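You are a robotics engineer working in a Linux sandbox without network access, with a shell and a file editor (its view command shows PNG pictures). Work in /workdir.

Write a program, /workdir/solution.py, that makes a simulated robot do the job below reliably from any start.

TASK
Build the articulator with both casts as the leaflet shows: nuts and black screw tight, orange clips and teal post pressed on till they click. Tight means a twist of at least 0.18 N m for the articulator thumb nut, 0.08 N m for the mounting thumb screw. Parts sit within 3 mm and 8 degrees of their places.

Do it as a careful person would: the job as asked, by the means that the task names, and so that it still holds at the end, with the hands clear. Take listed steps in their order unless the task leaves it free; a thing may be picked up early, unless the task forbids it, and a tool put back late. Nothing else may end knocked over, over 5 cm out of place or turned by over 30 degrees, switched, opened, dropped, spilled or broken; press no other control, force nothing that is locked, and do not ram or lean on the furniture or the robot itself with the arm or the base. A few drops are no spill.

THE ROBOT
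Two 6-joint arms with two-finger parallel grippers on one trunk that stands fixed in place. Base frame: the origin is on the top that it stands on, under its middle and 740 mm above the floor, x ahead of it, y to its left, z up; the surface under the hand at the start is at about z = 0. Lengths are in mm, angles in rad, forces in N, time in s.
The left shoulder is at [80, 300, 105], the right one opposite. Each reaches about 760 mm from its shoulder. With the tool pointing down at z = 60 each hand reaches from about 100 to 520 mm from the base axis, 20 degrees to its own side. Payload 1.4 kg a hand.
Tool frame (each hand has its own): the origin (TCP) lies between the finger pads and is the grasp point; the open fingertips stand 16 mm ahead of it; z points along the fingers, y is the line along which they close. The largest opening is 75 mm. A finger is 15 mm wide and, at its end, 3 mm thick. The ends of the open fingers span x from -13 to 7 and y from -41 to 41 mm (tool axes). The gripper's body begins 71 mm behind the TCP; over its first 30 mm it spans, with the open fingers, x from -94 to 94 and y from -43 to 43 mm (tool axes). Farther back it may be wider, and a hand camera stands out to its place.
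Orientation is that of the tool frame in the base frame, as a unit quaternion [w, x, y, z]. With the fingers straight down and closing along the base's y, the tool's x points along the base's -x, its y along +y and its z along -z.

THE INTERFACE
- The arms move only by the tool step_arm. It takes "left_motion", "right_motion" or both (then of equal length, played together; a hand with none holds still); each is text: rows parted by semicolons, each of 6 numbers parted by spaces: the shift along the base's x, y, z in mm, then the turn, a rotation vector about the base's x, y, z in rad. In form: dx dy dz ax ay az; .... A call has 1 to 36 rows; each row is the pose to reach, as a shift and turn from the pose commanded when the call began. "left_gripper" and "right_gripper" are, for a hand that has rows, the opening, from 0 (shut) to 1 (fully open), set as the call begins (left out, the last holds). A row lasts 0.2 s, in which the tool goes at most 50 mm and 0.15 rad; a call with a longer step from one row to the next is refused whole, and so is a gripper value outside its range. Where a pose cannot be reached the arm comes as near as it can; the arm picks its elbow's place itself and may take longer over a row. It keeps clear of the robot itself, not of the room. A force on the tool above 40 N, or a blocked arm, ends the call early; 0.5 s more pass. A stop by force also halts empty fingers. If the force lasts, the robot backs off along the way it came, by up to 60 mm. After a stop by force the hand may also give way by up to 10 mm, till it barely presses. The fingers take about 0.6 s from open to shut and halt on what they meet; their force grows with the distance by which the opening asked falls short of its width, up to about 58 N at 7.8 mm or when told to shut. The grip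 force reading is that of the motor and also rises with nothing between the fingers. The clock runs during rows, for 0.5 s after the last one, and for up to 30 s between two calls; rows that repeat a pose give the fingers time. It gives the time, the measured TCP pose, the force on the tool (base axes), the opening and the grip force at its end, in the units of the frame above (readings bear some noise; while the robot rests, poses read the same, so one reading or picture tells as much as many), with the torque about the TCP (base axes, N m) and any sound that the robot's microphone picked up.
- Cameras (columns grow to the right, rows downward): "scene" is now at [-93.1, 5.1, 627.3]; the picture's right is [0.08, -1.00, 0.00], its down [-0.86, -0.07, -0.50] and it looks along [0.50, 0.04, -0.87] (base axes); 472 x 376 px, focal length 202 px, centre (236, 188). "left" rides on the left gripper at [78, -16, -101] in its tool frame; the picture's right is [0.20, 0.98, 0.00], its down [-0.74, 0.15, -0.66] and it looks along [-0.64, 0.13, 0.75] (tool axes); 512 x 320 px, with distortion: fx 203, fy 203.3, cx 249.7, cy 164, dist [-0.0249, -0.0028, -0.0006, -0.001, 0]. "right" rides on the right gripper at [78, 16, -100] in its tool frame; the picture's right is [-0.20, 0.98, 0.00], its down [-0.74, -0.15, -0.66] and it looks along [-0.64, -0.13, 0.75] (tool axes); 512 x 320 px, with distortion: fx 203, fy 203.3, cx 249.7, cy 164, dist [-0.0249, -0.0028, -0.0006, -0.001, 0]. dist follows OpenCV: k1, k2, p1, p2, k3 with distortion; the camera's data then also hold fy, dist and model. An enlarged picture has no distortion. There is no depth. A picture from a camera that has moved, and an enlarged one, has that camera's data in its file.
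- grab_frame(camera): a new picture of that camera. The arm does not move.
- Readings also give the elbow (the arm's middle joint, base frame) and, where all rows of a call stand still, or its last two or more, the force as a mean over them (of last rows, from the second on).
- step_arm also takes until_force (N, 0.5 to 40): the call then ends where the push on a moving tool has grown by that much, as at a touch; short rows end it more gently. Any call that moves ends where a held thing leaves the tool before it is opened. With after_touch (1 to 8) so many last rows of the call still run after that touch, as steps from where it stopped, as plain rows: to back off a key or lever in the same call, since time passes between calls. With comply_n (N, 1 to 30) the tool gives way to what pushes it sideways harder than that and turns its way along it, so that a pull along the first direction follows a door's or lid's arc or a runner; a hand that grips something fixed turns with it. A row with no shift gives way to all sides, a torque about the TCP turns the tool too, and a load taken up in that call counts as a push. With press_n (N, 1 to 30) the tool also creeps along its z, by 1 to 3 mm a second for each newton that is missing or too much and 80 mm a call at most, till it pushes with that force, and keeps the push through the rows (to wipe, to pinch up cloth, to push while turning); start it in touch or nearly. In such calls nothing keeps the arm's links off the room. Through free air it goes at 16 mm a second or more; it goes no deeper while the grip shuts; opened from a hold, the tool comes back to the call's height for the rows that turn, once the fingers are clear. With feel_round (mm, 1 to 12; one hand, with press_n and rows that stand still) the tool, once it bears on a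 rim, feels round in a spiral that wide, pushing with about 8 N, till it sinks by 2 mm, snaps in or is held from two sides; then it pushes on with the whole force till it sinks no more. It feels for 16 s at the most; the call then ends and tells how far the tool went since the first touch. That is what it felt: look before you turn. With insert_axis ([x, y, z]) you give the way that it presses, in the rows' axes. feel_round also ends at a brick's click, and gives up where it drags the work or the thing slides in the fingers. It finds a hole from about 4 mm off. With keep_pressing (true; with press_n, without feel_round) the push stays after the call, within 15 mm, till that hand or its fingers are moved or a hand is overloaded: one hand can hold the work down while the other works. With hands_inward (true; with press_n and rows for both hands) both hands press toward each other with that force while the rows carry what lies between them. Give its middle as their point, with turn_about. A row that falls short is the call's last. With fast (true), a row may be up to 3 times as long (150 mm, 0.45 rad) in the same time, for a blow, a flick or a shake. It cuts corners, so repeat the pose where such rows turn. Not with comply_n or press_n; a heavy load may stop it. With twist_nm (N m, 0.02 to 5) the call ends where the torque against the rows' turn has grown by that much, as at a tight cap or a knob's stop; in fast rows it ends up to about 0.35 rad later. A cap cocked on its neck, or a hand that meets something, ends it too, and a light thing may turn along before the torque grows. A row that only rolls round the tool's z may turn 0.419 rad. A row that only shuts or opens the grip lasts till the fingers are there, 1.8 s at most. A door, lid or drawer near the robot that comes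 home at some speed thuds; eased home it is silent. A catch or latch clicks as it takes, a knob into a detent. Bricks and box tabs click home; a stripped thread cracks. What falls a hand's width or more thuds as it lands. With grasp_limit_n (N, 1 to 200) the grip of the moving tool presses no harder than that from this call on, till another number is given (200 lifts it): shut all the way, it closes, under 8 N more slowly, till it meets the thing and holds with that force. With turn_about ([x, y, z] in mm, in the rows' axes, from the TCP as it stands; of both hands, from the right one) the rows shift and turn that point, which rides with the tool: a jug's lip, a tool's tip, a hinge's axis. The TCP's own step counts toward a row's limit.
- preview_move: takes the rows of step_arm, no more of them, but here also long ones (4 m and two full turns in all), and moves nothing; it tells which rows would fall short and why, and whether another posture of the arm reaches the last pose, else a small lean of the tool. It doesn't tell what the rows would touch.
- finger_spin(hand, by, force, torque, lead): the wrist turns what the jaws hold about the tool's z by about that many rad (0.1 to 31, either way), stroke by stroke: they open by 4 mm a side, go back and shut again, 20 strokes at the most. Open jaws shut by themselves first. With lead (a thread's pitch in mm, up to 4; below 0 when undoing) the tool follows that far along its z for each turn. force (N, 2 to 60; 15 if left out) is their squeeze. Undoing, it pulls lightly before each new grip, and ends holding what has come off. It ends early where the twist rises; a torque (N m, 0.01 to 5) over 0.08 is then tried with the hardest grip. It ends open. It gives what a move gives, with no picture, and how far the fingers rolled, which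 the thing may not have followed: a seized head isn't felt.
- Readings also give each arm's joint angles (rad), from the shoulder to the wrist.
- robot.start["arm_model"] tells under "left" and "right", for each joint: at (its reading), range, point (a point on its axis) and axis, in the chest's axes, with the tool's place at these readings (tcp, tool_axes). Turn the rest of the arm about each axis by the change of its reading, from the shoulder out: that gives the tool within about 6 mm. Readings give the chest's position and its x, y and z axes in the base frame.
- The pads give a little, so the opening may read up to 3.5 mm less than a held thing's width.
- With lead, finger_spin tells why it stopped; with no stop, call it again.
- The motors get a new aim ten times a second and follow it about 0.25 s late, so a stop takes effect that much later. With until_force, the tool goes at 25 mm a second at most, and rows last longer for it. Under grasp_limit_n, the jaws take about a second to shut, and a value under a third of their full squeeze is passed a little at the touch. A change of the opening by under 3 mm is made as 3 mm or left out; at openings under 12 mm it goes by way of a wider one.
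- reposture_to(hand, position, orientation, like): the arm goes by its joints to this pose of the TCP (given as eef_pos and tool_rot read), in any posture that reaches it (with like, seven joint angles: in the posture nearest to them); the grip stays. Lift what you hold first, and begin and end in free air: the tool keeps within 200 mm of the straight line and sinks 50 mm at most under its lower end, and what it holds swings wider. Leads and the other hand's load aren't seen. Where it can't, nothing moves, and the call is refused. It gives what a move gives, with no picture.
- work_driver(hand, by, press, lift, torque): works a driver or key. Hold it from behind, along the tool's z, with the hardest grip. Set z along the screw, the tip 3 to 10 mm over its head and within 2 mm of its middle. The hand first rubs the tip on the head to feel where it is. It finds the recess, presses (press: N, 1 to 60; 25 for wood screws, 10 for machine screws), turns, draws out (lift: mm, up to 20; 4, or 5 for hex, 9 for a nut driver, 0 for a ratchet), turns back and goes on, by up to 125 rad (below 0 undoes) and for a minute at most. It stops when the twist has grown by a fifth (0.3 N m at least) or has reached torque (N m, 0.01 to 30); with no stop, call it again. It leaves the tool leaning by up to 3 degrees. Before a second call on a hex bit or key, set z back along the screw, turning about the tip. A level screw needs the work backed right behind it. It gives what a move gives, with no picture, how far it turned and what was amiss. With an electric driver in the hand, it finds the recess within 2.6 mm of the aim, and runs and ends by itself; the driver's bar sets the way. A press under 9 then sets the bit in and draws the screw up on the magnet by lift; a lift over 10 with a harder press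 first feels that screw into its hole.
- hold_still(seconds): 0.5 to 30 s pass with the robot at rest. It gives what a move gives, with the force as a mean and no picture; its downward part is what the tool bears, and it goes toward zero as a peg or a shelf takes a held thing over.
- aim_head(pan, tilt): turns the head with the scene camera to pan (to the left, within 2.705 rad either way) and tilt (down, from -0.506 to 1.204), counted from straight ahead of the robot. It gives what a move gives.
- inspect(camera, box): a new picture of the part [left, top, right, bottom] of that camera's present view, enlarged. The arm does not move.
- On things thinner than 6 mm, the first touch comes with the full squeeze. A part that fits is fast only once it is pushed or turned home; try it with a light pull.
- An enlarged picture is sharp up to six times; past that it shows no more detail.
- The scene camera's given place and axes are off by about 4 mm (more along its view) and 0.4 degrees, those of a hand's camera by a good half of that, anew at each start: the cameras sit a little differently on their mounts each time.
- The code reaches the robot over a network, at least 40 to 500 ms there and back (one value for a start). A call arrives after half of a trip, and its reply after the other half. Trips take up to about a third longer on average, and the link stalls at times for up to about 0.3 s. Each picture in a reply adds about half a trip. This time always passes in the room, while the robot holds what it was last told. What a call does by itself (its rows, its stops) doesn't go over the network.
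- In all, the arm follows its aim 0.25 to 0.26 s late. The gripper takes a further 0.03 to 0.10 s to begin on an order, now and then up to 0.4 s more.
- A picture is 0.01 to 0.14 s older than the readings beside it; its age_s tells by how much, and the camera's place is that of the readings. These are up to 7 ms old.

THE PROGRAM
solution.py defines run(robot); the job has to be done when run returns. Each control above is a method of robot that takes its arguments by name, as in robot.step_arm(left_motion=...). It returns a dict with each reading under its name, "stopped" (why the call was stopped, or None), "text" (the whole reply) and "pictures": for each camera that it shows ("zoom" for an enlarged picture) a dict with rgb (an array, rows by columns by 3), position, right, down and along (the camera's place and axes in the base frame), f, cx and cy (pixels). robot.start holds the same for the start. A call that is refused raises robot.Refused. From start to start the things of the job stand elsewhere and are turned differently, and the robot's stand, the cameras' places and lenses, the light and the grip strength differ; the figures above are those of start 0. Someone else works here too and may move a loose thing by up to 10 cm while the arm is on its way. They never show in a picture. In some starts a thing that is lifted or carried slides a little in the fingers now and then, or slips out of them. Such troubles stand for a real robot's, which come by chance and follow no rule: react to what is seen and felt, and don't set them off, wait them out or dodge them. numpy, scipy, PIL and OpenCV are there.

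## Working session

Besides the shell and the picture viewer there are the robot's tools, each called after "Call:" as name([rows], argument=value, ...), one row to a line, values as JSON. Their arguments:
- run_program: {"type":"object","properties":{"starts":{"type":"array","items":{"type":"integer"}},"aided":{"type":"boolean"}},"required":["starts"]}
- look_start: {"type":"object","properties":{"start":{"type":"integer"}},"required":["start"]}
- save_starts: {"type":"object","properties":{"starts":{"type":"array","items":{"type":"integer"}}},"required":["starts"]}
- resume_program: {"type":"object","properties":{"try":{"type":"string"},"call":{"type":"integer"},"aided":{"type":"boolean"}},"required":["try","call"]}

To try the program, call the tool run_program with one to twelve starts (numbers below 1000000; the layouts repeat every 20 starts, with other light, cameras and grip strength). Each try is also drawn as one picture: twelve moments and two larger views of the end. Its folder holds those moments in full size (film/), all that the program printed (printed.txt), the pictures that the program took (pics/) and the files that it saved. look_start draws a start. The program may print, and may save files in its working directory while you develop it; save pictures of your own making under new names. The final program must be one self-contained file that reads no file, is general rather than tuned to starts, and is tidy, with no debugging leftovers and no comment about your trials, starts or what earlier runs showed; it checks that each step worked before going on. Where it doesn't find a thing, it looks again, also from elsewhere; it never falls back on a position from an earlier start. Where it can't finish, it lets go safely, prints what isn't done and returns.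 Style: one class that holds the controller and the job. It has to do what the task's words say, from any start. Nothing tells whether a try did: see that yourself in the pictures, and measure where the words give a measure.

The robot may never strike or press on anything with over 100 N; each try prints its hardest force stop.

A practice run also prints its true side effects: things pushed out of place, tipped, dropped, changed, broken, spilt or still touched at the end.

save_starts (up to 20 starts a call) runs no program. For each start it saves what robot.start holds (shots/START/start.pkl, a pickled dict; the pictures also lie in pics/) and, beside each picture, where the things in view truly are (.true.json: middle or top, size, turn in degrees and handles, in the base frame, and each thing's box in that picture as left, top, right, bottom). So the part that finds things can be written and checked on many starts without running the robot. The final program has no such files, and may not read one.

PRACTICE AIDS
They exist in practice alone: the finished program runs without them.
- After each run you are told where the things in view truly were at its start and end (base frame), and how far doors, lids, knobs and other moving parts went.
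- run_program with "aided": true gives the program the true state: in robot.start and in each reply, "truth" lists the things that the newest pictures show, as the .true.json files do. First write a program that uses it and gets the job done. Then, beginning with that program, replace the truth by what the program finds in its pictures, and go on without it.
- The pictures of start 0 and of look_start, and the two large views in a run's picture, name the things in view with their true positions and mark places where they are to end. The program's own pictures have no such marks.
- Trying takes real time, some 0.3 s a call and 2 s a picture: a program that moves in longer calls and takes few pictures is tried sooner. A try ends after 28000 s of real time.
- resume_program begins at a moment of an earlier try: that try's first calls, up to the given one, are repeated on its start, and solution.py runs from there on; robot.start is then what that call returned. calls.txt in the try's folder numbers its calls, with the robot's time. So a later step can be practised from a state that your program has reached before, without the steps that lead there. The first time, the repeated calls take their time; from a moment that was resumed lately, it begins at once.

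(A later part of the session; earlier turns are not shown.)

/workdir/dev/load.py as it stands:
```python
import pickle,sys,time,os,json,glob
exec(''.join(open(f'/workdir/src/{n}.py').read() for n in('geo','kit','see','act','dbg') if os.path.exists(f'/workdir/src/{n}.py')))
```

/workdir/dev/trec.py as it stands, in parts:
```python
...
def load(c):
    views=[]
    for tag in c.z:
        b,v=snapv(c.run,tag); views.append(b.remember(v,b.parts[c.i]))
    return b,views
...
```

```bash
cd /workdir && cat src/wrap.py; cat src/x_drop.py; cat dev/trec.py dev/cases.py
```

```text
import pickle, base64, zlib, time, traceback
class Dev(Builder):
    def __init__(self, robot):
        self.n = 0; self.log = []; self.t = 0; self.nv = 0
        super().__init__(robot)
    def say(self, *a): print(f'[{self.n} {self.t:.0f}s]', *a)
    def call(self, control, **kw):
        self.n += 1
        r = super().call(control, **kw)
        self.t = r.get('time', self.t)
        self.log.append((control, kw, {k: v for k, v in r.items() if LOG or k != 'pictures'}))
        odd = {k: v for k, v in r.items() if not k.startswith(('left_', 'right_', 'chest', 'head', 'time', 'text', 'pictures', 'truth')) and v and 'joints allow' not in k}
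        if odd: self.say(control, {k: v for k, v in odd.items() if not k.startswith('stopped ')})
        return r
    def take_in(self, view):
        h = view.camera.parent; T0 = self.where(view.camera); kn = [t for t in self.things if t.known]
        held = h.held if h and h.held and h.held.parent is h else None
        if held: H0 = self.relative(held, h)[0]
        before = pickle.dumps(self.memory())
        ok = super().take_in(view)
        lost = [t.name for t in kn if not t.known]
        weak = [k for k, v in view.hits.items() if len(v) >= 40 and v.mean() < 0.55]
        if lost or not ok or weak:
            pickle.dump(dict(pickle.loads(before), view={k: v.name if k == 'camera' else {} if k in ('hits', 'gradients') else np.uint8(v) if k == 'rgb' else v for k, v in vars(view).items() if k != 'image'}), open(f'snap_v{self.n}.pkl', 'wb'))
        if VERBOSE or lost or not ok or weak:
            self.say('  pic', view.camera.name[0], int(view.focal[0]), '' if ok else 'BAD', fmt(inverse(T0) @ self.where(view.camera)).round(1), sup(view), f'LOST {lost}' if lost else '',
                     f'inhand {fmt(inverse(H0) @ self.relative(held, h)[0]).round(1)}' if held else '')
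        if OVERLAY or lost or not ok or weak: cv2.imwrite(f'ov_{self.n:04d}.jpg', overlay(self, view, 1.5)[..., ::-1])
        return ok
    def seek(self, view, thing):
        ok = super().seek(view, thing)
        if ok and (self.done or VERBOSE > 1): self.say('  found', thing.name, fmt(self.where(thing)).round(1))
        return ok
    def choose_grip(self, part, lies, seat):
        t = time.process_time(); g = super().choose_grip(part, lies, seat)
        if g.cost < np.inf:
            T = (seat if lies is None else lies) @ g.tool
            self.say('grip', part.name, g.hand.name, 'yaw', round(heading(T) / DEG % 360 - 180), 'tilt', round(180 - lean(T) / DEG), f'cost {g.cost:.1f} {time.process_time() - t:.1f}s', 'take' * (lies is not None), 'seat' * (seat is not None))
        else: self.say('no grip', part.name, f'{time.process_time() - t:.1f}s')
        return g
    def changeover(self, part, seat):
        r = super().changeover(part, seat); self.say('changeover', round(r[0], 1), None if r[2] is None else fmt(r[2])); return r
    def grasp(self, part, grip):
        ok = super().grasp(part, grip); hand = grip.hand
        self.say('grasp', ok, hand.width, 'tool miss', self.relative(hand, part)[0][:3, 3] - grip.tool[:3, 3], 'at', fmt(self.where(part)).round(1))
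        return ok
    def misfit(self, part, height=0.):
        r = super().misfit(part, height); T = self.where(part); place = self.seat(part, height) @ up(-height)
        self.say('  misfit', round(r[0], 2), (T[:3, 3] - place[:3, 3]).round(1), fmt(inverse(place) @ T)[3:].round(1))
        return r
    def press(self, part, hand):
        n = self.n; r = super().press(part, hand); self.say('PRESS', r, [l[2][hand.name + '_wrist_force'][2] for l in self.log[n - self.n:]]); return r
    def withdraw(self): self.snapshot('end'); super().withdraw()
    def straighten(self, *a):
        super().straighten(*a); self.say('arm', fmt(self.relative(self.upper_arm, self.base)[0]))
    def put_aside(self, part, grip): self.say('PUT ASIDE', part.name, grip.hand.width); super().put_aside(part, grip)
    def wiggle(self, *a): self.say('WIGGLE', a[-1]); super().wiggle(*a)
    def longest_stroke(self, *a):
        h, y = r = super().longest_stroke(*a); self.say('stroke', h.name, round(y[0] / DEG), round(y[-1] / DEG)); return r
    def turn_back(self, part, hand, yaws, opening):
        super().turn_back(part, hand, yaws, opening)
        self.say('  stroke: part z', round(self.relative(part, self.base)[0][2, 3], 1), 'tool off', (self.where(hand) - self.astride(part, 0))[:3, 3].round(1), 'base', fmt(self.where(self.base))[[0, 1, 5]])
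    def tighten(self, part, hand, last):
        n = self.n; r = super().tighten(part, hand, last)
        L = [l[2] for l in self.log[n - self.n:] if l[0] == 'step_arm']
        self.say('  TIGHTEN', r, [l[hand.name + '_ft_torque'][2] for l in L], 'J6', round((L[-1][hand.name + '_joint angles'][6] - L[0][hand.name + '_joint angles'][6]) / DEG, 1), 'w', L[0][hand.name + '_gripper_width'], hand.width); return r
    def glide(self, hand, goal, *a, **kw):
        r = super().glide(hand, goal, *a, **kw)
        if hand.held and VERBOSE: self.say('  glide to z', round(goal[2, 3], 1), 'off', (self.where(hand) - goal)[:3, 3], (rotvec(self.where(hand) @ inverse(goal)) / DEG).round(1), 'F', hand.force)
        return r
    def expect(self, thing, relative, *a):
        self.say('placed', thing.name, fmt(self.relative(thing, self.base)[0]), 'base', fmt(self.where(self.base)))
        super().expect(thing, relative, *a)
    def frames(self): return self.things + [self.head] + [f for h in self.hands for f in (h.foot, h.camera)]
    def refit(self, view, thing, *a):
        ok = super().refit(view, thing, *a); self.say('REFIT', thing.name, ok, sup(view), fmt(self.where(thing))); return ok
    def search(self, thing):
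        if not thing.known: self.say('SEARCH', thing.name)
        super().search(thing)
    def snapshot(self, tag): pickle.dump(self.memory(), open(f'snap_{tag}.pkl', 'wb')); self.say('SNAP', tag)
    def memory(self):
        return dict(places=[(p.place, p.proud) for p in self.parts], stands=self.stands, n=self.n, done=self.done, state=self.state, spread=self.spread, colours=self.mat_colours,
                 frames=[(f.anchor, f.parent and f.parent.name, getattr(f, 'known', None)) for f in self.frames()],
                 hands=[{k: (v and v.name if k == 'held' else v) for k, v in vars(h).items() if k not in ('foot', 'camera', 'body', 'shapes', 'grip')} for h in self.hands])
    def restore(self, s):
        by = {f.name: f for f in self.things + self.hands}; self.stands = s.get('stands', [])
        self.n, self.done, self.state, self.spread, self.mat_colours = s['n'], s['done'], s['state'], s['spread'], s['colours']
        for f, (a, p, k) in zip(self.frames(), s['frames']): f.anchor, f.parent, f.known = a, by.get(p), k
        for p, (a, b) in zip(self.parts, s.get('places', [])): p.place, p.proud = a, b
        for h, d in zip(self.hands, s['hands']):
            vars(h).update(d); h.held = by.get(h.held); h.shapes = {}; h.body = self.gripper(h, h.width)
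    def step(self, part):
        self.snapshot(self.done)
        if self.done >= STOP: raise StopIteration
        if not self.done: self.say('unknown', [t.name for t in self.things if not t.known])
        super().step(part)
def run(robot):
    if SNAP:
        real = robot
        class Proxy:
            start = pickle.loads(zlib.decompress(base64.b64decode(START)))
            def __getattr__(self, k): return getattr(real, k)
        robot = Proxy()
    pickle.dump({**robot.start, 'pictures': {c: {k: v for k, v in p.items() if k != 'rgb'} for c, p in robot.start['pictures'].items()}}, open('start.pkl', 'wb'))
    b = Dev(robot)
    if SNAP: b.restore(pickle.loads(zlib.decompress(base64.b64decode(SNAP))))
    t = time.time()
    try: (EXPERIMENT or Dev.build)(b)
    except StopIteration: pass
    except Exception: print(traceback.format_exc()[-1500:]); b.snapshot('fail')
    print('real clock', time.strftime('%H:%M:%S'))
    print('real time', round(time.time() - t), 'cpu', round(time.process_time()))
    if LOG: pickle.dump(b.log, open('log.pkl', 'wb'))

def keep(b, view, tag):
    pickle.dump(dict(b.memory(), view={k: v.name if k == 'camera' else {} if k in ('hits', 'gradients') else np.uint8(v) if k == 'rgb' else v for k, v in vars(view).items() if k != 'image'}, truth=b.log[-1][2].get('truth')), open(f'snap_{tag}{b.n}.pkl', 'wb'))
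def previews(b, rng):
    out = []
    for hand in b.hands:
        b.travel(hand, b.lookout(hand, 0, 0, 260), WIDEST if hand.name == 'left' else 30)
        n = 0
        while n < 90:
            br = rng.uniform(-50, 50) * DEG; r = rng.uniform(60, 230)
            p = np.r_[hand.foot.anchor[:2, 3] + r * np.array([np.cos(br), np.sin(br)]), rng.uniform(25, 130)]
            T = pose(p, pointing_down(br + rng.uniform(-110, 110) * DEG, rng.choice([0, 0, 10, 25, 40]) * DEG))
            j, miss = b.solve(hand, T)
            if miss > .3: continue
            g = b.self_gap(hand, j, hand.body)
            if not -22 < g < 8: continue
            n += 1
            origin = b.kinematics(hand, hand.aim)[0]; W = b.kinematics(hand, j)[0]
            row = np.r_[W[:3, 3] - origin[:3, 3], rotvec(W @ inverse(origin))]
            first = row + np.r_[110 * np.cos(br), 110 * np.sin(br), 30, 0, 0, 0]
            r = b.robot.preview_move(**{hand.name + '_motion': '; '.join(' '.join(f'{v:.4f}' for v in w) for w in (first, row))}); b.n += 1
            out.append((hand.name, hand.width, j, g, r['text']))
        b.park(hand)
    pickle.dump(out, open('previews.pkl', 'wb'))
def experiment(b):
    rng = np.random.default_rng(int(b.robot.start['pictures']['scene']['rgb'].sum()))
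    b.survey()
    try: previews(b, rng)
    except Exception: print(traceback.format_exc()[-600:])
    for k in (POST, PIN, SCREW): k.on_arm = False
    w = np.array([3, 3, 3, 2, 2, 1.5, 2, 1, 1, 1.5, 1, 3, 2, 2, 4, 4, 4.]); order = rng.choice(17, 9, False, w / w.sum())
    for i in order:
        part = b.parts[i]
        try:
            if not part.known: continue
            grip = b.choose_grip(part, b.where(part), b.seat(part))
            if grip.cost == np.inf: grip = b.choose_grip(part, b.where(part), None)
            if grip.cost == np.inf or not b.pick(part, grip): continue
            hand = grip.hand
            part.place = part.place @ min(b.likenesses(part.kind), key=lambda t: b.to_seat(grip, part, b.seat(part) @ t))
            st = b.route(hand, b.carrying(part, b.seat(part, part.kind.entry + 4)), hand.body, 12)
            n = int(rng.uniform(0.15, 0.8) * len(st))
            b.glide(hand, st[0], 12, rest=1)
            postures = [b.aimed(hand)]
            for w in st[1:n + 1]: postures += b.line(hand, postures[-1], w, 35)
            if b.drive(hand, postures):
                at = b.where(part)
                postures = [b.aimed(hand)]
                for w in st[n + 1:n + 3]: postures += b.line(hand, postures[-1], w, 35)
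                b.drive(hand, postures[1:], grip.width + 6)
            else: at = b.where(part)
            hand.held = None; part.parent, part.anchor, part.known = None, None, False
            point = np.r_[at[:2, 3], 18]; r = norm(part.kind.shape.high - part.kind.shape.low) / 2
            for attempt in range(2):
                plans = [(h, [b.viewpoint(h, point, s, part) for s in (1, 0, -1)]) for h in b.hands]
                hand, plan = min(plans, key=lambda p: sum(min(c, 60) for c, _ in p[1]))
                b.say('plan', hand.name, [round(c, 1) for c, _ in plan]); b.park(b.other(hand)); tr = []
                for c, T in plan:
                    if T is None: continue
                    b.travel(hand, T, WIDEST)
                    wide = b.picture(hand.camera); keep(b, wide, f'w{i}_{attempt}_')
                    T = b.log[-1][2].get('truth', []); tr += [(t.get('centre'), t.get('tilt')) for t in (T['things'] if isinstance(T, dict) else T) if WORD[part.kind.name] in t.get('name', '')]
                    keep(b, b.enlarge(wide, point + np.c_[circle(r + 45, corners=8), np.zeros(8)]), f'z{i}_{attempt}_')
                tr = [t for t in tr if all(norm(np.array(t[0][:2]) - b.where(o)[:2, 3]) > 8 for o in b.parts if o.kind is part.kind and o.known)]
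                tr = sorted(tr, key=lambda t: norm(np.array(t[0][:2]) - point[:2]))[:1]
                b.say('DROP', part.name, np.r_[point[:2], at[2, 3]].round(), tr)
                if not tr or norm(np.array(tr[0][0][:2]) - point[:2]) < 40: break
                point = np.r_[tr[0][0][:2] + rng.normal(size=2) * 6, 18]
        except RuntimeError as e: b.say('trouble', e)
    for hand in b.hands: b.park(hand)
    wide = b.picture(b.head)
    for y in (120, -120, -360, 360):
        keep(b, b.enlarge(wide, apply(b.where(b.mat), np.c_[box(330, 320, (0, y)), np.full(4, 20)])), 'h')
    import io
    print(' ' * 2500)
WORD = dict(zip([k.name for k in (SLEEVE,BRIDGE,NUT,LOWER_PLATE,TABLE,LOWER_CAST,WAX,UPPER_CAST,UPPER_PLATE,ARM,CLIP,POST,PIN,SCREW)],'sleeve,bridge,thumb nut,lower mounting,pin table,lower study,wax,upper study,upper mounting,upper arm,clip,post,incisal,screw'.split(',')))
exec(open('/workdir/dev/cases.py').read())
def load(c):
    views=[]
    for tag in c.z:
        b,v=snapv(c.run,tag); views.append(b.remember(v,b.parts[c.i]))
    return b,views
def draw(b,v,part,T,c):
    im=np.uint8(v.rgb).copy(); fr=v.back@T; p,_=outline(v,part.kind.shape,fr,4); p=p[~hidden(p,[(part.kind.shape,fr)])]
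    for u in project(v,p): cv2.circle(im,(int(u[0]),int(u[1])),1,(255,0,255) if part.kind is not WAX else (255,255,0),-1)
    q=apply(v.back,c.true); u=project(v,q); size=250; s=max(25,part.kind.shape.radius*1.0 if part.kind is not PIN else 60)*1.25*v.focal[0]/q[2]
    return cv2.warpAffine(im,np.array([[size/2/s,0,size/2-u[0]*size/2/s],[0,size/2/s,size/2-u[1]*size/2/s]]),(size,size))
def one(k):
    c=C[k]; b,views=load(c); part=b.parts[c.i]; t=time.process_time()
    pt=c.point if part.kind is not PIN else c.point+(c.true-c.point)*1.0; r=b.recognise(views,part,pt); T,s=r.where,r.score; w=b.rated[0][0]-b.rated[1][0] if len(b.rated)>1 else 0; B=part.kind.shape
    mid=apply(T,(B.low+B.high)/2); err=norm(mid-c.true); tl=lean(T)/DEG
    dt=abs(tl-c.tilt) if part.kind not in (SLEEVE,WAX) else min(abs(tl-c.tilt),abs(180-tl-c.tilt))
    ok=err<8 and dt<8
    return k,ok,f"{k} {c.name[:9]} m{w:.0f} s{s:.2f}"+('' if ok else f" e{err:.0f} t{tl:.0f}/{c.tilt} "+str([(round(a),round(lean(x.where)/DEG),round(float(x.score),2),x.count) for a,x in b.rated[:4]])),[] if ok else [draw(b,v,part,T,c) for v in views]
C=cases()
if __name__=='__main__':
    import multiprocessing as mp; cv2.setNumThreads(1)
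    ks=[int(x) for x in sys.argv[1].split(',')] if len(sys.argv)>1 else [k for k,c in enumerate(C) if c.true is not None and norm(c.true[:2]-c.point[:2])<42]
    R=mp.get_context('fork').Pool(2).map(one,ks,1)
    print(' | '.join(r[2] for r in R if r[1])); print('\n'.join(r[2] for r in R if not r[1])); print(sum(r[1] for r in R),'of',len(R))
    ims=[i for r in R for i in r[3]][:30]
    if ims: tile(ims,6,'/tmp/m.png')
exec(open('/workdir/dev/dropview.py').read().split("if __name__")[0])
def cases(runs='029'):
    out=[]
    for d in sorted(glob.glob(f'/workdir/runs/{runs}_*'),key=lambda d:int(d.split('start')[1])):
        run=d.split('/')[-1]; G={}
        for f in glob.glob(d+'/snap_z*.pkl'):
            tag=f.split('snap_')[1][:-4]; i,a,n=map(int,tag[1:].split('_')); G.setdefault((i,a),[]).append(n)
        L=[(int(l[1:].split()[0]),l) for l in open(d+'/printed.txt') if ' DROP ' in l]
        for (i,a),ns in sorted(G.items(),key=lambda kv:kv[1]):
            ns=sorted(ns); l=[l for n,l in L if n==ns[-1]]
            if not l: continue
            l=l[0]; tr=eval(l[l.index('] [')+2:]); pt=np.array(l[l.index(') [')+3:l.index('] [')].split(),float)
            out.append(Record(run=run,i=i,a=a,z=[f'z{i}_{a}_{n}' for n in ns],w=[f'w{i}_{a}_{n-1}' for n in ns],point=np.r_[pt[:2],18],true=np.array(tr[0][0]) if tr else None,tilt=tr[0][1] if tr else None,name=LEAFLET[i][0].name))
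    return out
```

```bash
cd /workdir && grep -h -o "step_arm {.*" runs/0[12]*/printed.txt | sed 's/[0-9.]\+/N/g' | cut -c1-170 | sort | uniq -c | sort -rn | head -14; grep -B2 -A3 "left the\|no longer\|slip" runs/02[0-7]*/printed.txt | cut -c1-200 | head -60; grep -h DROP runs/029*/printed.txt | sed 's/.*DROP //' | awk '{print}' | sed 's/ (\([0-9]*\))//' | sort | cut -c1-90 | awk -F'[][]' '{printf "%s|%s|%s; ", $1, $2, $5}' | sed 's/  */ /g' | cut -c1-3500
```

```text
     38 step_arm {'stopped': 'stopped in row N (left hand): the torque grew by the amount asked; the commanded pose is now the measured one'}
     32 step_arm {'stopped': 'stopped in row N (left hand): the held thing left the tool; the commanded pose is now the measured one'}
     21 step_arm {'heard': 'snap'}
     12 step_arm {'heard': 'thud'}
      5 step_arm {'stops so far': 'N, the hardest at N N'}
      3 step_arm {'left hand out of reach, approached as far as the arm can': 'row N (row N: joint N at its end (N is at the shoulder); short by N mm and N rad)'}
      2 step_arm {'stopped': 'stopped in row N (right hand): the held thing left the tool; the commanded pose is now the measured one'}
      1 step_arm {'stopped': 'stopped in row N (right hand): the force on the tool passed its limit at N N (the readings are from after the stop); the commanded pose is now the m
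      1 step_arm {'stopped': 'stopped in row N (left hand): the torque grew by the amount asked; the commanded pose is now the measured one', 'stopped in row N (left hand)': 'the
      1 step_arm {'stopped': 'stopped in row N (left hand): the arm was blocked (arm near the other arm); the commanded pose is now the measured one', 'left hand out of reach, ap
      1 step_arm {'right hand out of reach, approached as far as the arm can': "row N (row N: the arm would meet the robot's body; short by N mm and N rad)"}
runs/024_start21/printed.txt-[193 404s]   roll: part z 89.6 tool off [-0.6  0.5 -0.9] base [235.77  82.84  -0.55]
runs/024_start21/printed.txt-[197 415s]   roll: part z 88.1 tool off [ 0.8 -0.5  0.6] base [235.7   82.83  -0.57]
runs/024_start21/printed.txt:[198 421s] step_arm {'stopped': 'stopped in row 17 (left hand): the held thing left the tool; the commanded pose is now the measured one'}
runs/024_start21/printed.txt-[201 425s]   roll: part z 87.8 tool off [ 0.5  2.3 -0.2] base [235.96  83.11  -0.86]
runs/024_start21/printed.txt-[203 429s]     twist 0.22 -0.02 J6 105.5 26.8
runs/024_start21/printed.txt-[204 430s]     twist 0.24 0.0 J6 101.1 26.8
--
runs/024_start21/printed.txt-[216 441s]     twist 0.35 0.16 J6 58.0 25.1
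runs/024_start21/printed.txt-[217 442s]     twist 0.42 0.12 J6 55.0 25.3
runs/024_start21/printed.txt:[218 443s] step_arm {'stopped': 'stopped in row 1 (left hand): the held thing left the tool; the commanded pose is now the measured one'}
runs/024_start21/printed.txt-[218 443s]     twist 0.05 -0.09 J6 49.7 0.0
runs/024_start21/printed.txt-[220 446s]   roll: part z 87.8 tool off [14.8  6.1 -0.6] base [235.96  83.11  -0.86]
runs/024_start21/printed.txt-[223 449s]   roll: part z 87.6 tool off [ 2.3  0.6 -1.2] base [235.97  83.36  -0.82]
runs/024_start21/printed.txt:[224 454s] step_arm {'stopped': 'stopped in row 16 (left hand): the held thing left the tool; the commanded pose is now the measured one'}
runs/024_start21/printed.txt-[227 458s]   roll: part z 87.5 tool off [ 3.1  1.1 -0.6] base [236.05  83.79  -0.79]
runs/024_start21/printed.txt-[229 462s]     twist 0.25 0.1 J6 107.3 24.9
runs/024_start21/printed.txt-[230 463s]     twist 0.5 0.23 J6 105.6 24.9
--
runs/024_start22/printed.txt-[182 421s]   roll: part z 89.2 tool off [ 0.9 -0.2  0.3] base [241.14  89.8    0.12]
runs/024_start22/printed.txt-[184 433s]   roll: part z 89.2 tool off [-1.2 -0.9 -0. ] base [241.14  89.8    0.12]
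runs/024_start22/printed.txt:[185 440s] step_arm {'stopped': 'stopped in row 21 (left hand): the held thing left the tool; the commanded pose is now the measured one'}
runs/024_start22/printed.txt-[187 445s]   pic l 203  [-0.6  0.2  0.1  0.   0.1 -0.2] mat:100 bas:41 bri3:88 thu4:90 cli13:100 pos15:100 lef:100  
runs/024_start22/printed.txt-[188 445s]   roll: part z 87.6 tool off [4.8 4.8 1. ] base [241.17  89.97  -0.12]
runs/024_start22/printed.txt-[190 449s]     twist -0.03 -0.1 J6 103.8 26.0
--
runs/024_start22/printed.txt-[196 456s]     twist 0.44 0.1 J6 80.7 24.9
runs/024_start22/printed.txt-[197 457s]     twist 0.43 0.1 J6 77.4 24.9
runs/024_start22/printed.txt:[198 458s] step_arm {'stopped': 'stopped in row 1 (left hand): the held thing left the tool; the commanded pose is now the measured one'}
runs/024_start22/printed.txt-[198 458s]     twist 0.01 -0.07 J6 73.0 0.0
runs/024_start22/printed.txt-[200 462s]   roll: part z 87.6 tool off [12.4 12.2 -0.1] base [241.17  89.97  -0.12]
runs/024_start22/printed.txt-[201 464s]   roll: part z 87.6 tool off [-3.4 -0.5  0.4] base [241.17  89.97  -0.12]
runs/024_start22/printed.txt:[202 469s] step_arm {'stopped': 'stopped in row 13 (left hand): the held thing left the tool; the commanded pose is now the measured one'}
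runs/024_start22/printed.txt-[204 473s]   pic l 203  [ 0.5 -0.3 -0.5  0.1 -0.   0.1] mat:100 bas:30 bri3:90 thu4:97 pos15:100 lef:100  
runs/024_start22/printed.txt-[205 473s]   roll: part z 87.6 tool off [-4.4  1.6  0.2] base [241.18  90.23  -0.11]
runs/024_start22/printed.txt-[207 477s]     twist 0.2 0.06 J6 106.7 26.9
--
runs/024_start22/printed.txt-[226 498s]     twist 0.42 0.16 J6 61.0 26.3
runs/024_start22/printed.txt-[227 499s]     twist 0.02 0.01 J6 56.8 19.0
runs/024_start22/printed.txt:[228 500s] step_arm {'stopped': 'stopped in row 1 (left hand): the held thing left the tool; the commanded pose is now the measured one'}
runs/024_start22/printed.txt-[228 500s]     twist 0.04 -0.13 J6 54.1 0.0
runs/024_start22/printed.txt-[230 503s]   roll: part z 87.6 tool off [12.2 11.3  0.8] base [241.18  90.23  -0.11]
runs/024_start22/printed.txt-[231 506s]   roll: part z 87.6 tool off [ 0.5 -0.  -0.4] base [241.18  90.23  -0.11]
runs/024_start22/printed.txt:[232 510s] step_arm {'stopped': 'stopped in row 14 (left hand): the held thing left the tool; the commanded pose is now the measured one'}
runs/024_start22/printed.txt-[234 514s]   pic l 203  [-0.4  0.1 -0.2  0.  -0.1 -0.1] mat:100 bas:32 bri3:91 thu4:100 cli13:100 pos15:100 lef:97  
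runs/024_start22/printed.txt-[235 514s]   roll: part z 87.8 tool off [0.  0.3 0.3] base [241.33  90.4   -0.21]
runs/024_start22/printed.txt-[237 519s]     twist 0.39 0.24 J6 109.4 26.6
--
runs/024_start22/printed.txt-[259 542s]     twist 0.5 0.21 J6 58.8 26.0
runs/024_start22/printed.txt-[260 543s]     twist -0.09 0.05 J6 55.0 23.5
runs/024_start22/printed.txt:[261 544s] step_arm {'stopped': 'stopped in row 1 (left hand): the held thing left the tool; the commanded pose is now the measured one'}
runs/024_start22/printed.txt-[261 544s]     twist 0.01 -0.12 J6 52.8 0.0
runs/024_start22/printed.txt-[263 548s]   roll: part z 87.8 tool off [11.7 11.5 -0.6] base [241.33  90.4   -0.21]
runs/024_start22/printed.txt-[264 550s]   roll: part z 87.8 tool off [-4.7 -0.4  0.7] base [241.33  90.4   -0.21]
runs/024_start22/printed.txt:[265 554s] step_arm {'stopped': 'stopped in row 14 (left hand): the held thing left the tool; the commanded pose is now the measured one'}
runs/024_start22/printed.txt-[267 558s]   pic l 203  [ 0.4 -0.1 -0.9  0.1 -0.2  0.1] mat:97 bas:32 bri3:86 thu4:97 cli13:100 pos15:100 lef:100  
runs/024_start22/printed.txt-[268 558s]   roll: part z 87.9 tool off [ 3.2 -0.4 -0.9] base [241.46  90.76  -0.08]
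runs/024_start22/printed.txt-[270 563s]     twist 0.45 0.24 J6 109.5 26.3
--
runs/024_start22/printed.txt-[289 584s]     twist 0.45 0.17 J6 60.6 25.5
runs/024_start22/printed.txt-[290 584s]     twist 0.33 0.15 J6 58.0 25.5
bridge |247. 278. 123.|248.0, 281.0, 55.0; bridge |257. 234. 123.|248.0, 281.0, 55.0; bridge |267. 212. 126.|281.0, 210.0, 37.0; bridge |273. 194. 129.|267.0, 193.0, 75.0; clip |229. 192. 130.|236.0, 195.0, 15.0; clip |239. 195. 44.|236.0, 195.0, 15.0; clip |242. 185. 53.|247.0, 182.0, 15.0; clip |244. 178. 52.|248.0, 180.0, 15.0; clip |253. 217. 88.|258.0, 193.0, 69.0; clip |259. 154. 83.|262.0, 152.0, 29.0; clip |282. 168. 130.|236.0, 195.0, 15.0; incisal pin |120. 195. 85.|121.0, 195.0, 10.0; incisal pin |139. 386. 47.|137.0, 396.0, 10.0; incisal pin |178. 196. 85.|121.0, 195.0, 10.0; incisal pin |184. 415. 47.|137.0, 396.0, 10.0; incisal pin |194. 356. 46.|194.0, 345.0, 27.0; incisal pin |199. 393. 46.|194.0, 345.0, 27.0; incisal pin |207. 398. 46.|209.0, 394.0, 26.0; incisal pin |240. 329. 50.|209.0, 330.0, 14.0; lower cast |218. -11. 51.|221.0, -15.0, 28.0; lower cast |223. -68. 45.|217.0, -63.0, 22.0; lower plate |214. -8. 47.|216.0, -9.0, 21.0; pin table | 207. -106. 47.|210.0, -105.0, 14.0; pin table | 207. -109. 44.|209.0, -107.0, 14.0; pin table | 208. -201. 48.|209.0, -193.0, 21.0; pin table | 232. -231. 48.|238.0, -223.0, 14.0; pin table | 248. -224. 48.|209.0, -193.0, 21.0; pin table |194. -40. 46.|197.0, -34.0, 14.0; post |184. 213. 46.|176.0, 227.0, 16.0; post |223. 159. 73.|220.0, 178.0, 16.0; post |254. 114. 108.|258.0, 116.0, 36.0; sleeve |274. 171. 130.|284.0, 179.0, 27.0; sleeve |288. 173. 124.|291.0, 174.0, 39.0; sleeve |289. 247. 87.|290.0, 248.0, 39.0; sleeve |292. 210. 68.|303.0, 191.0, 39.0; sleeve |294. 139. 130.|284.0, 179.0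, 27.0; sleeve |294. 210. 69.|291.0, 174.0, 39.0; sleeve |295. 110. 128.|348.0, 86.0, 27.0; sleeve |351. 87. 128.|348.0, 86.0, 27.0; thumb nut | 328. -119. 75.|323.0, -117.0, 16.0; thumb nut |319. -94. 84.|322.0, -93.0, 16.0; thumb nut |320. -97. 83.|323.0, -90.0, 16.0; thumb screw |235. 393. 49.|238.0, 396.0, 21.0; thumb screw |253. 379. 48.|254.0, 375.0, 36.0; upper arm |228. 249. 90.|238.0, 232.0, 32.0; upper arm |236. 247. 88.|238.0, 247.0, 32.0; upper arm |248. 292. 52.|249.0, 290.0, 16.0; upper arm |248. 338. 56.|251.0, 344.0, 16.0; upper arm |250. 332. 78.|253.0, 355.0, 22.0; upper cast | 248. -154. 46.|251.0, -149.0, 25.0; upper cast | 260. -243. 45.|253.0, -260.0, 32.0; upper cast | 262. -242. 46.|266.0, -247.0, 25.0; upper plate | 255. -135. 46.|253.0, -109.0, 32.0; upper plate |255. -89. 52.|256.0, -91.0, 14.0; wax bite | 232. -261. 57.|234.0, -262.0, 13.0; wax bite | 269. -302. 57.|234.0, -262.0, 13.0; wax bite |216. -65. 58.|215.0, -61.0, 13.0; wax bite |217. -60. 60.|215.0, -62.0, 19.0; 
```

View /workdir/start0/pics/000_scene.png

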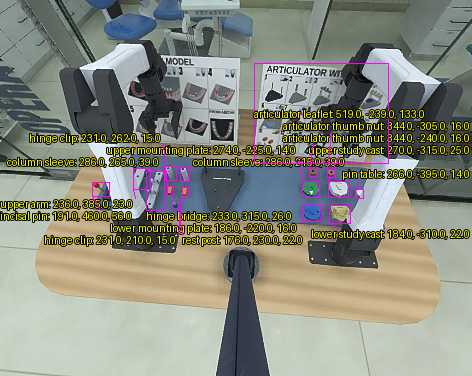

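```bash
cd /workdir && for f in $(grep -l "held thing left" runs/0*/printed.txt); do awk -v f=$f '/grasp True/{g=$0} /^\[[0-9]+ [0-9]+s\] grip /{p=$4" "$5} /placed/{g=""} /held thing left/{ if (g!="") {print f, p, substr(g,1,30), "->", substr($0,1,62); g=""} }' $f; done | cut -c1-170; grep -A4 "held thing left" runs/027_start29/printed.txt | cut -c1-220; sed -n '1,3p;755,765p' runs/027_start29/calls.txt | cut -c1-200
```

```text
runs/027_start24/printed.txt lower plate [401 902s] grasp True 54.9 too -> [403 907s] step_arm {'stopped': 'stopped in row 7 (right hand)
runs/027_start25/printed.txt upper plate [534 1197s] grasp True 55.2 to -> [535 1201s] step_arm {'stopped': 'stopped in row 5 (right hand
runs/027_start29/printed.txt incisal pin [759 1387s] grasp True 14.0 to -> [761 1395s] step_arm {'stopped': 'stopped in row 22 (left hand
runs/028_start1/printed.txt sleeve (2) [221 416s] grasp True 18.3 too -> [222 419s] step_arm {'stopped': 'stopped in row 7 (left hand):
runs/029_start10/printed.txt upper arm [230 147s] grasp True 30.0 too -> [232 151s] step_arm {'stopped': 'stopped in row 5 (left hand):
[761 1395s] step_arm {'stopped': 'stopped in row 22 (left hand): the held thing left the tool; the commanded pose is now the measured one'}
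[763 1403s] PUT ASIDE incisal pin (16) 0.0
[767 1410s] SEARCH incisal pin (16)
[817 1538s]   pic l 363  [-0.   0.   0.2 -0.  -0.  -0. ] mat:98 hol:93 thu17:52 lef:100  
Giving up: the incisal pin (16) isn't to be found.
1 1.2 s aim_head
2 1.3 s grab_frame
3 1.8 s grab_frame
755 1382.4 s inspect
756 1383.9 s step_arm
757 1387.2 s step_arm
758 1387.3 s grab_frame
759 1387.7 s inspect
760 1389.8 s step_arm
761 1394.8 s step_arm
762 1396.0 s step_arm
763 1402.9 s step_arm
764 1404.7 s step_arm
765 1406.0 s step_arm
```

```bash
cd /workdir && cp -r src src_v5 && cat dev/ed.py dev/snapl.py && python3 - <<'E'
import json,glob
import numpy as np
for s in range(0,20,2):
    try: t=json.load(open(glob.glob(f'shots/{s}/pics/*scene*.true.json')[0]))
    except Exception as e: print(s,e); continue
    t=t['things'] if isinstance(t,dict) else t
    print(s,[(x['name'][:12],x.get('centre'),x.get('size'),x.get('turn')) for x in t if 'leaf' in x['name'] or 'mat' in x['name'] or 'chart' in x['name']])
print([x['name'] for x in t])
E
```

```text
class F:
    def __init__(s,n): s.p=f'/workdir/src/{n}.py'; s.s=open(s.p).read()
    def __enter__(s): return s
    def __exit__(s,t,*a):
        if t is None: open(s.p,'w').write(s.s)
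    def rep(s,a,b):
        assert s.s.count(a)==1,(s.s.count(a),a); s.s=s.s.replace(a,b)
    def cut(s,a,b,new):
        assert s.s.count(a)==1,(s.s.count(a),a); i=s.s.index(a); j=s.s.index(b,i+1); s.s=s.s[:i]+new+s.s[j:]
exec(open('/workdir/dev/load.py').read())
SNAP=None;VERBOSE=0;OVERLAY=0
exec(open('/workdir/src/wrap.py').read())
def snap(run,tag):
    d=glob.glob(f'/workdir/runs/{run}*')[0]
    b=Dev(Record(start=pickle.load(open(d+'/start.pkl' if os.path.exists(d+'/start.pkl') else '/workdir/shots/0/start.pkl','rb')))); b.restore(pickle.load(open(f'{d}/snap_{tag}.pkl','rb'))); return b
def snapv(run,tag):
    b=snap(run,tag); d=glob.glob(f'/workdir/runs/{run}*')[0]; v=Record(**pickle.load(open(f'{d}/snap_{tag}.pkl','rb'))['view'])
    v.camera={'scene':b.head,'left':b.hands[0].camera,'right':b.hands[1].camera}[v.camera]; v.rgb=np.float32(v.rgb); v.image=cv2.GaussianBlur(22*np.sqrt(v.rgb+10),(0,0),0.6); return b,v
0 [('articulator ', [519.0, -239.0, 133.0], [420.0, 193.0, 265.0], None)]
2 [('jaw leaflet', [551.0, 255.0, 133.0], [420.0, 193.0, 265.0], None)]
4 [('articulator ', [530.0, -228.0, 133.0], [420.0, 193.0, 265.0], None)]
6 [('jaw leaflet', [551.0, 255.0, 133.0], [420.0, 193.0, 265.0], None)]
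8 [('articulator ', [526.0, -231.0, 133.0], [420.0, 193.0, 265.0], None)]
10 [('jaw leaflet', [551.0, 255.0, 133.0], [420.0, 193.0, 265.0], None)]
12 [('articulator ', [539.0, -244.0, 133.0], [420.0, 193.0, 265.0], None)]
14 [('jaw leaflet', [551.0, 255.0, 133.0], [420.0, 193.0, 265.0], None)]
16 [('articulator ', [543.0, -234.0, 133.0], [420.0, 193.0, 265.0], None), ('jaw leaflet', [551.0, 255.0, 133.0], [420.0, 193.0, 265.0], None)]
18 [('articulator ', [514.0, -208.0, 133.0], [420.0, 193.0, 265.0], None), ('jaw leaflet', [551.0, 255.0, 133.0], [420.0, 193.0, 265.0], None)]
['column sleeve', 'column sleeve', 'hinge bridge', 'pin table', 'lower mounting plate', 'lower study cast', 'upper study cast', 'upper mounting plate', 'upper arm', 'incisal pin', 'articulator thumb nut', 'hinge clip', 'articulator thumb nut', 'hinge clip', 'articulator leaflet', 'jaw leaflet']
```

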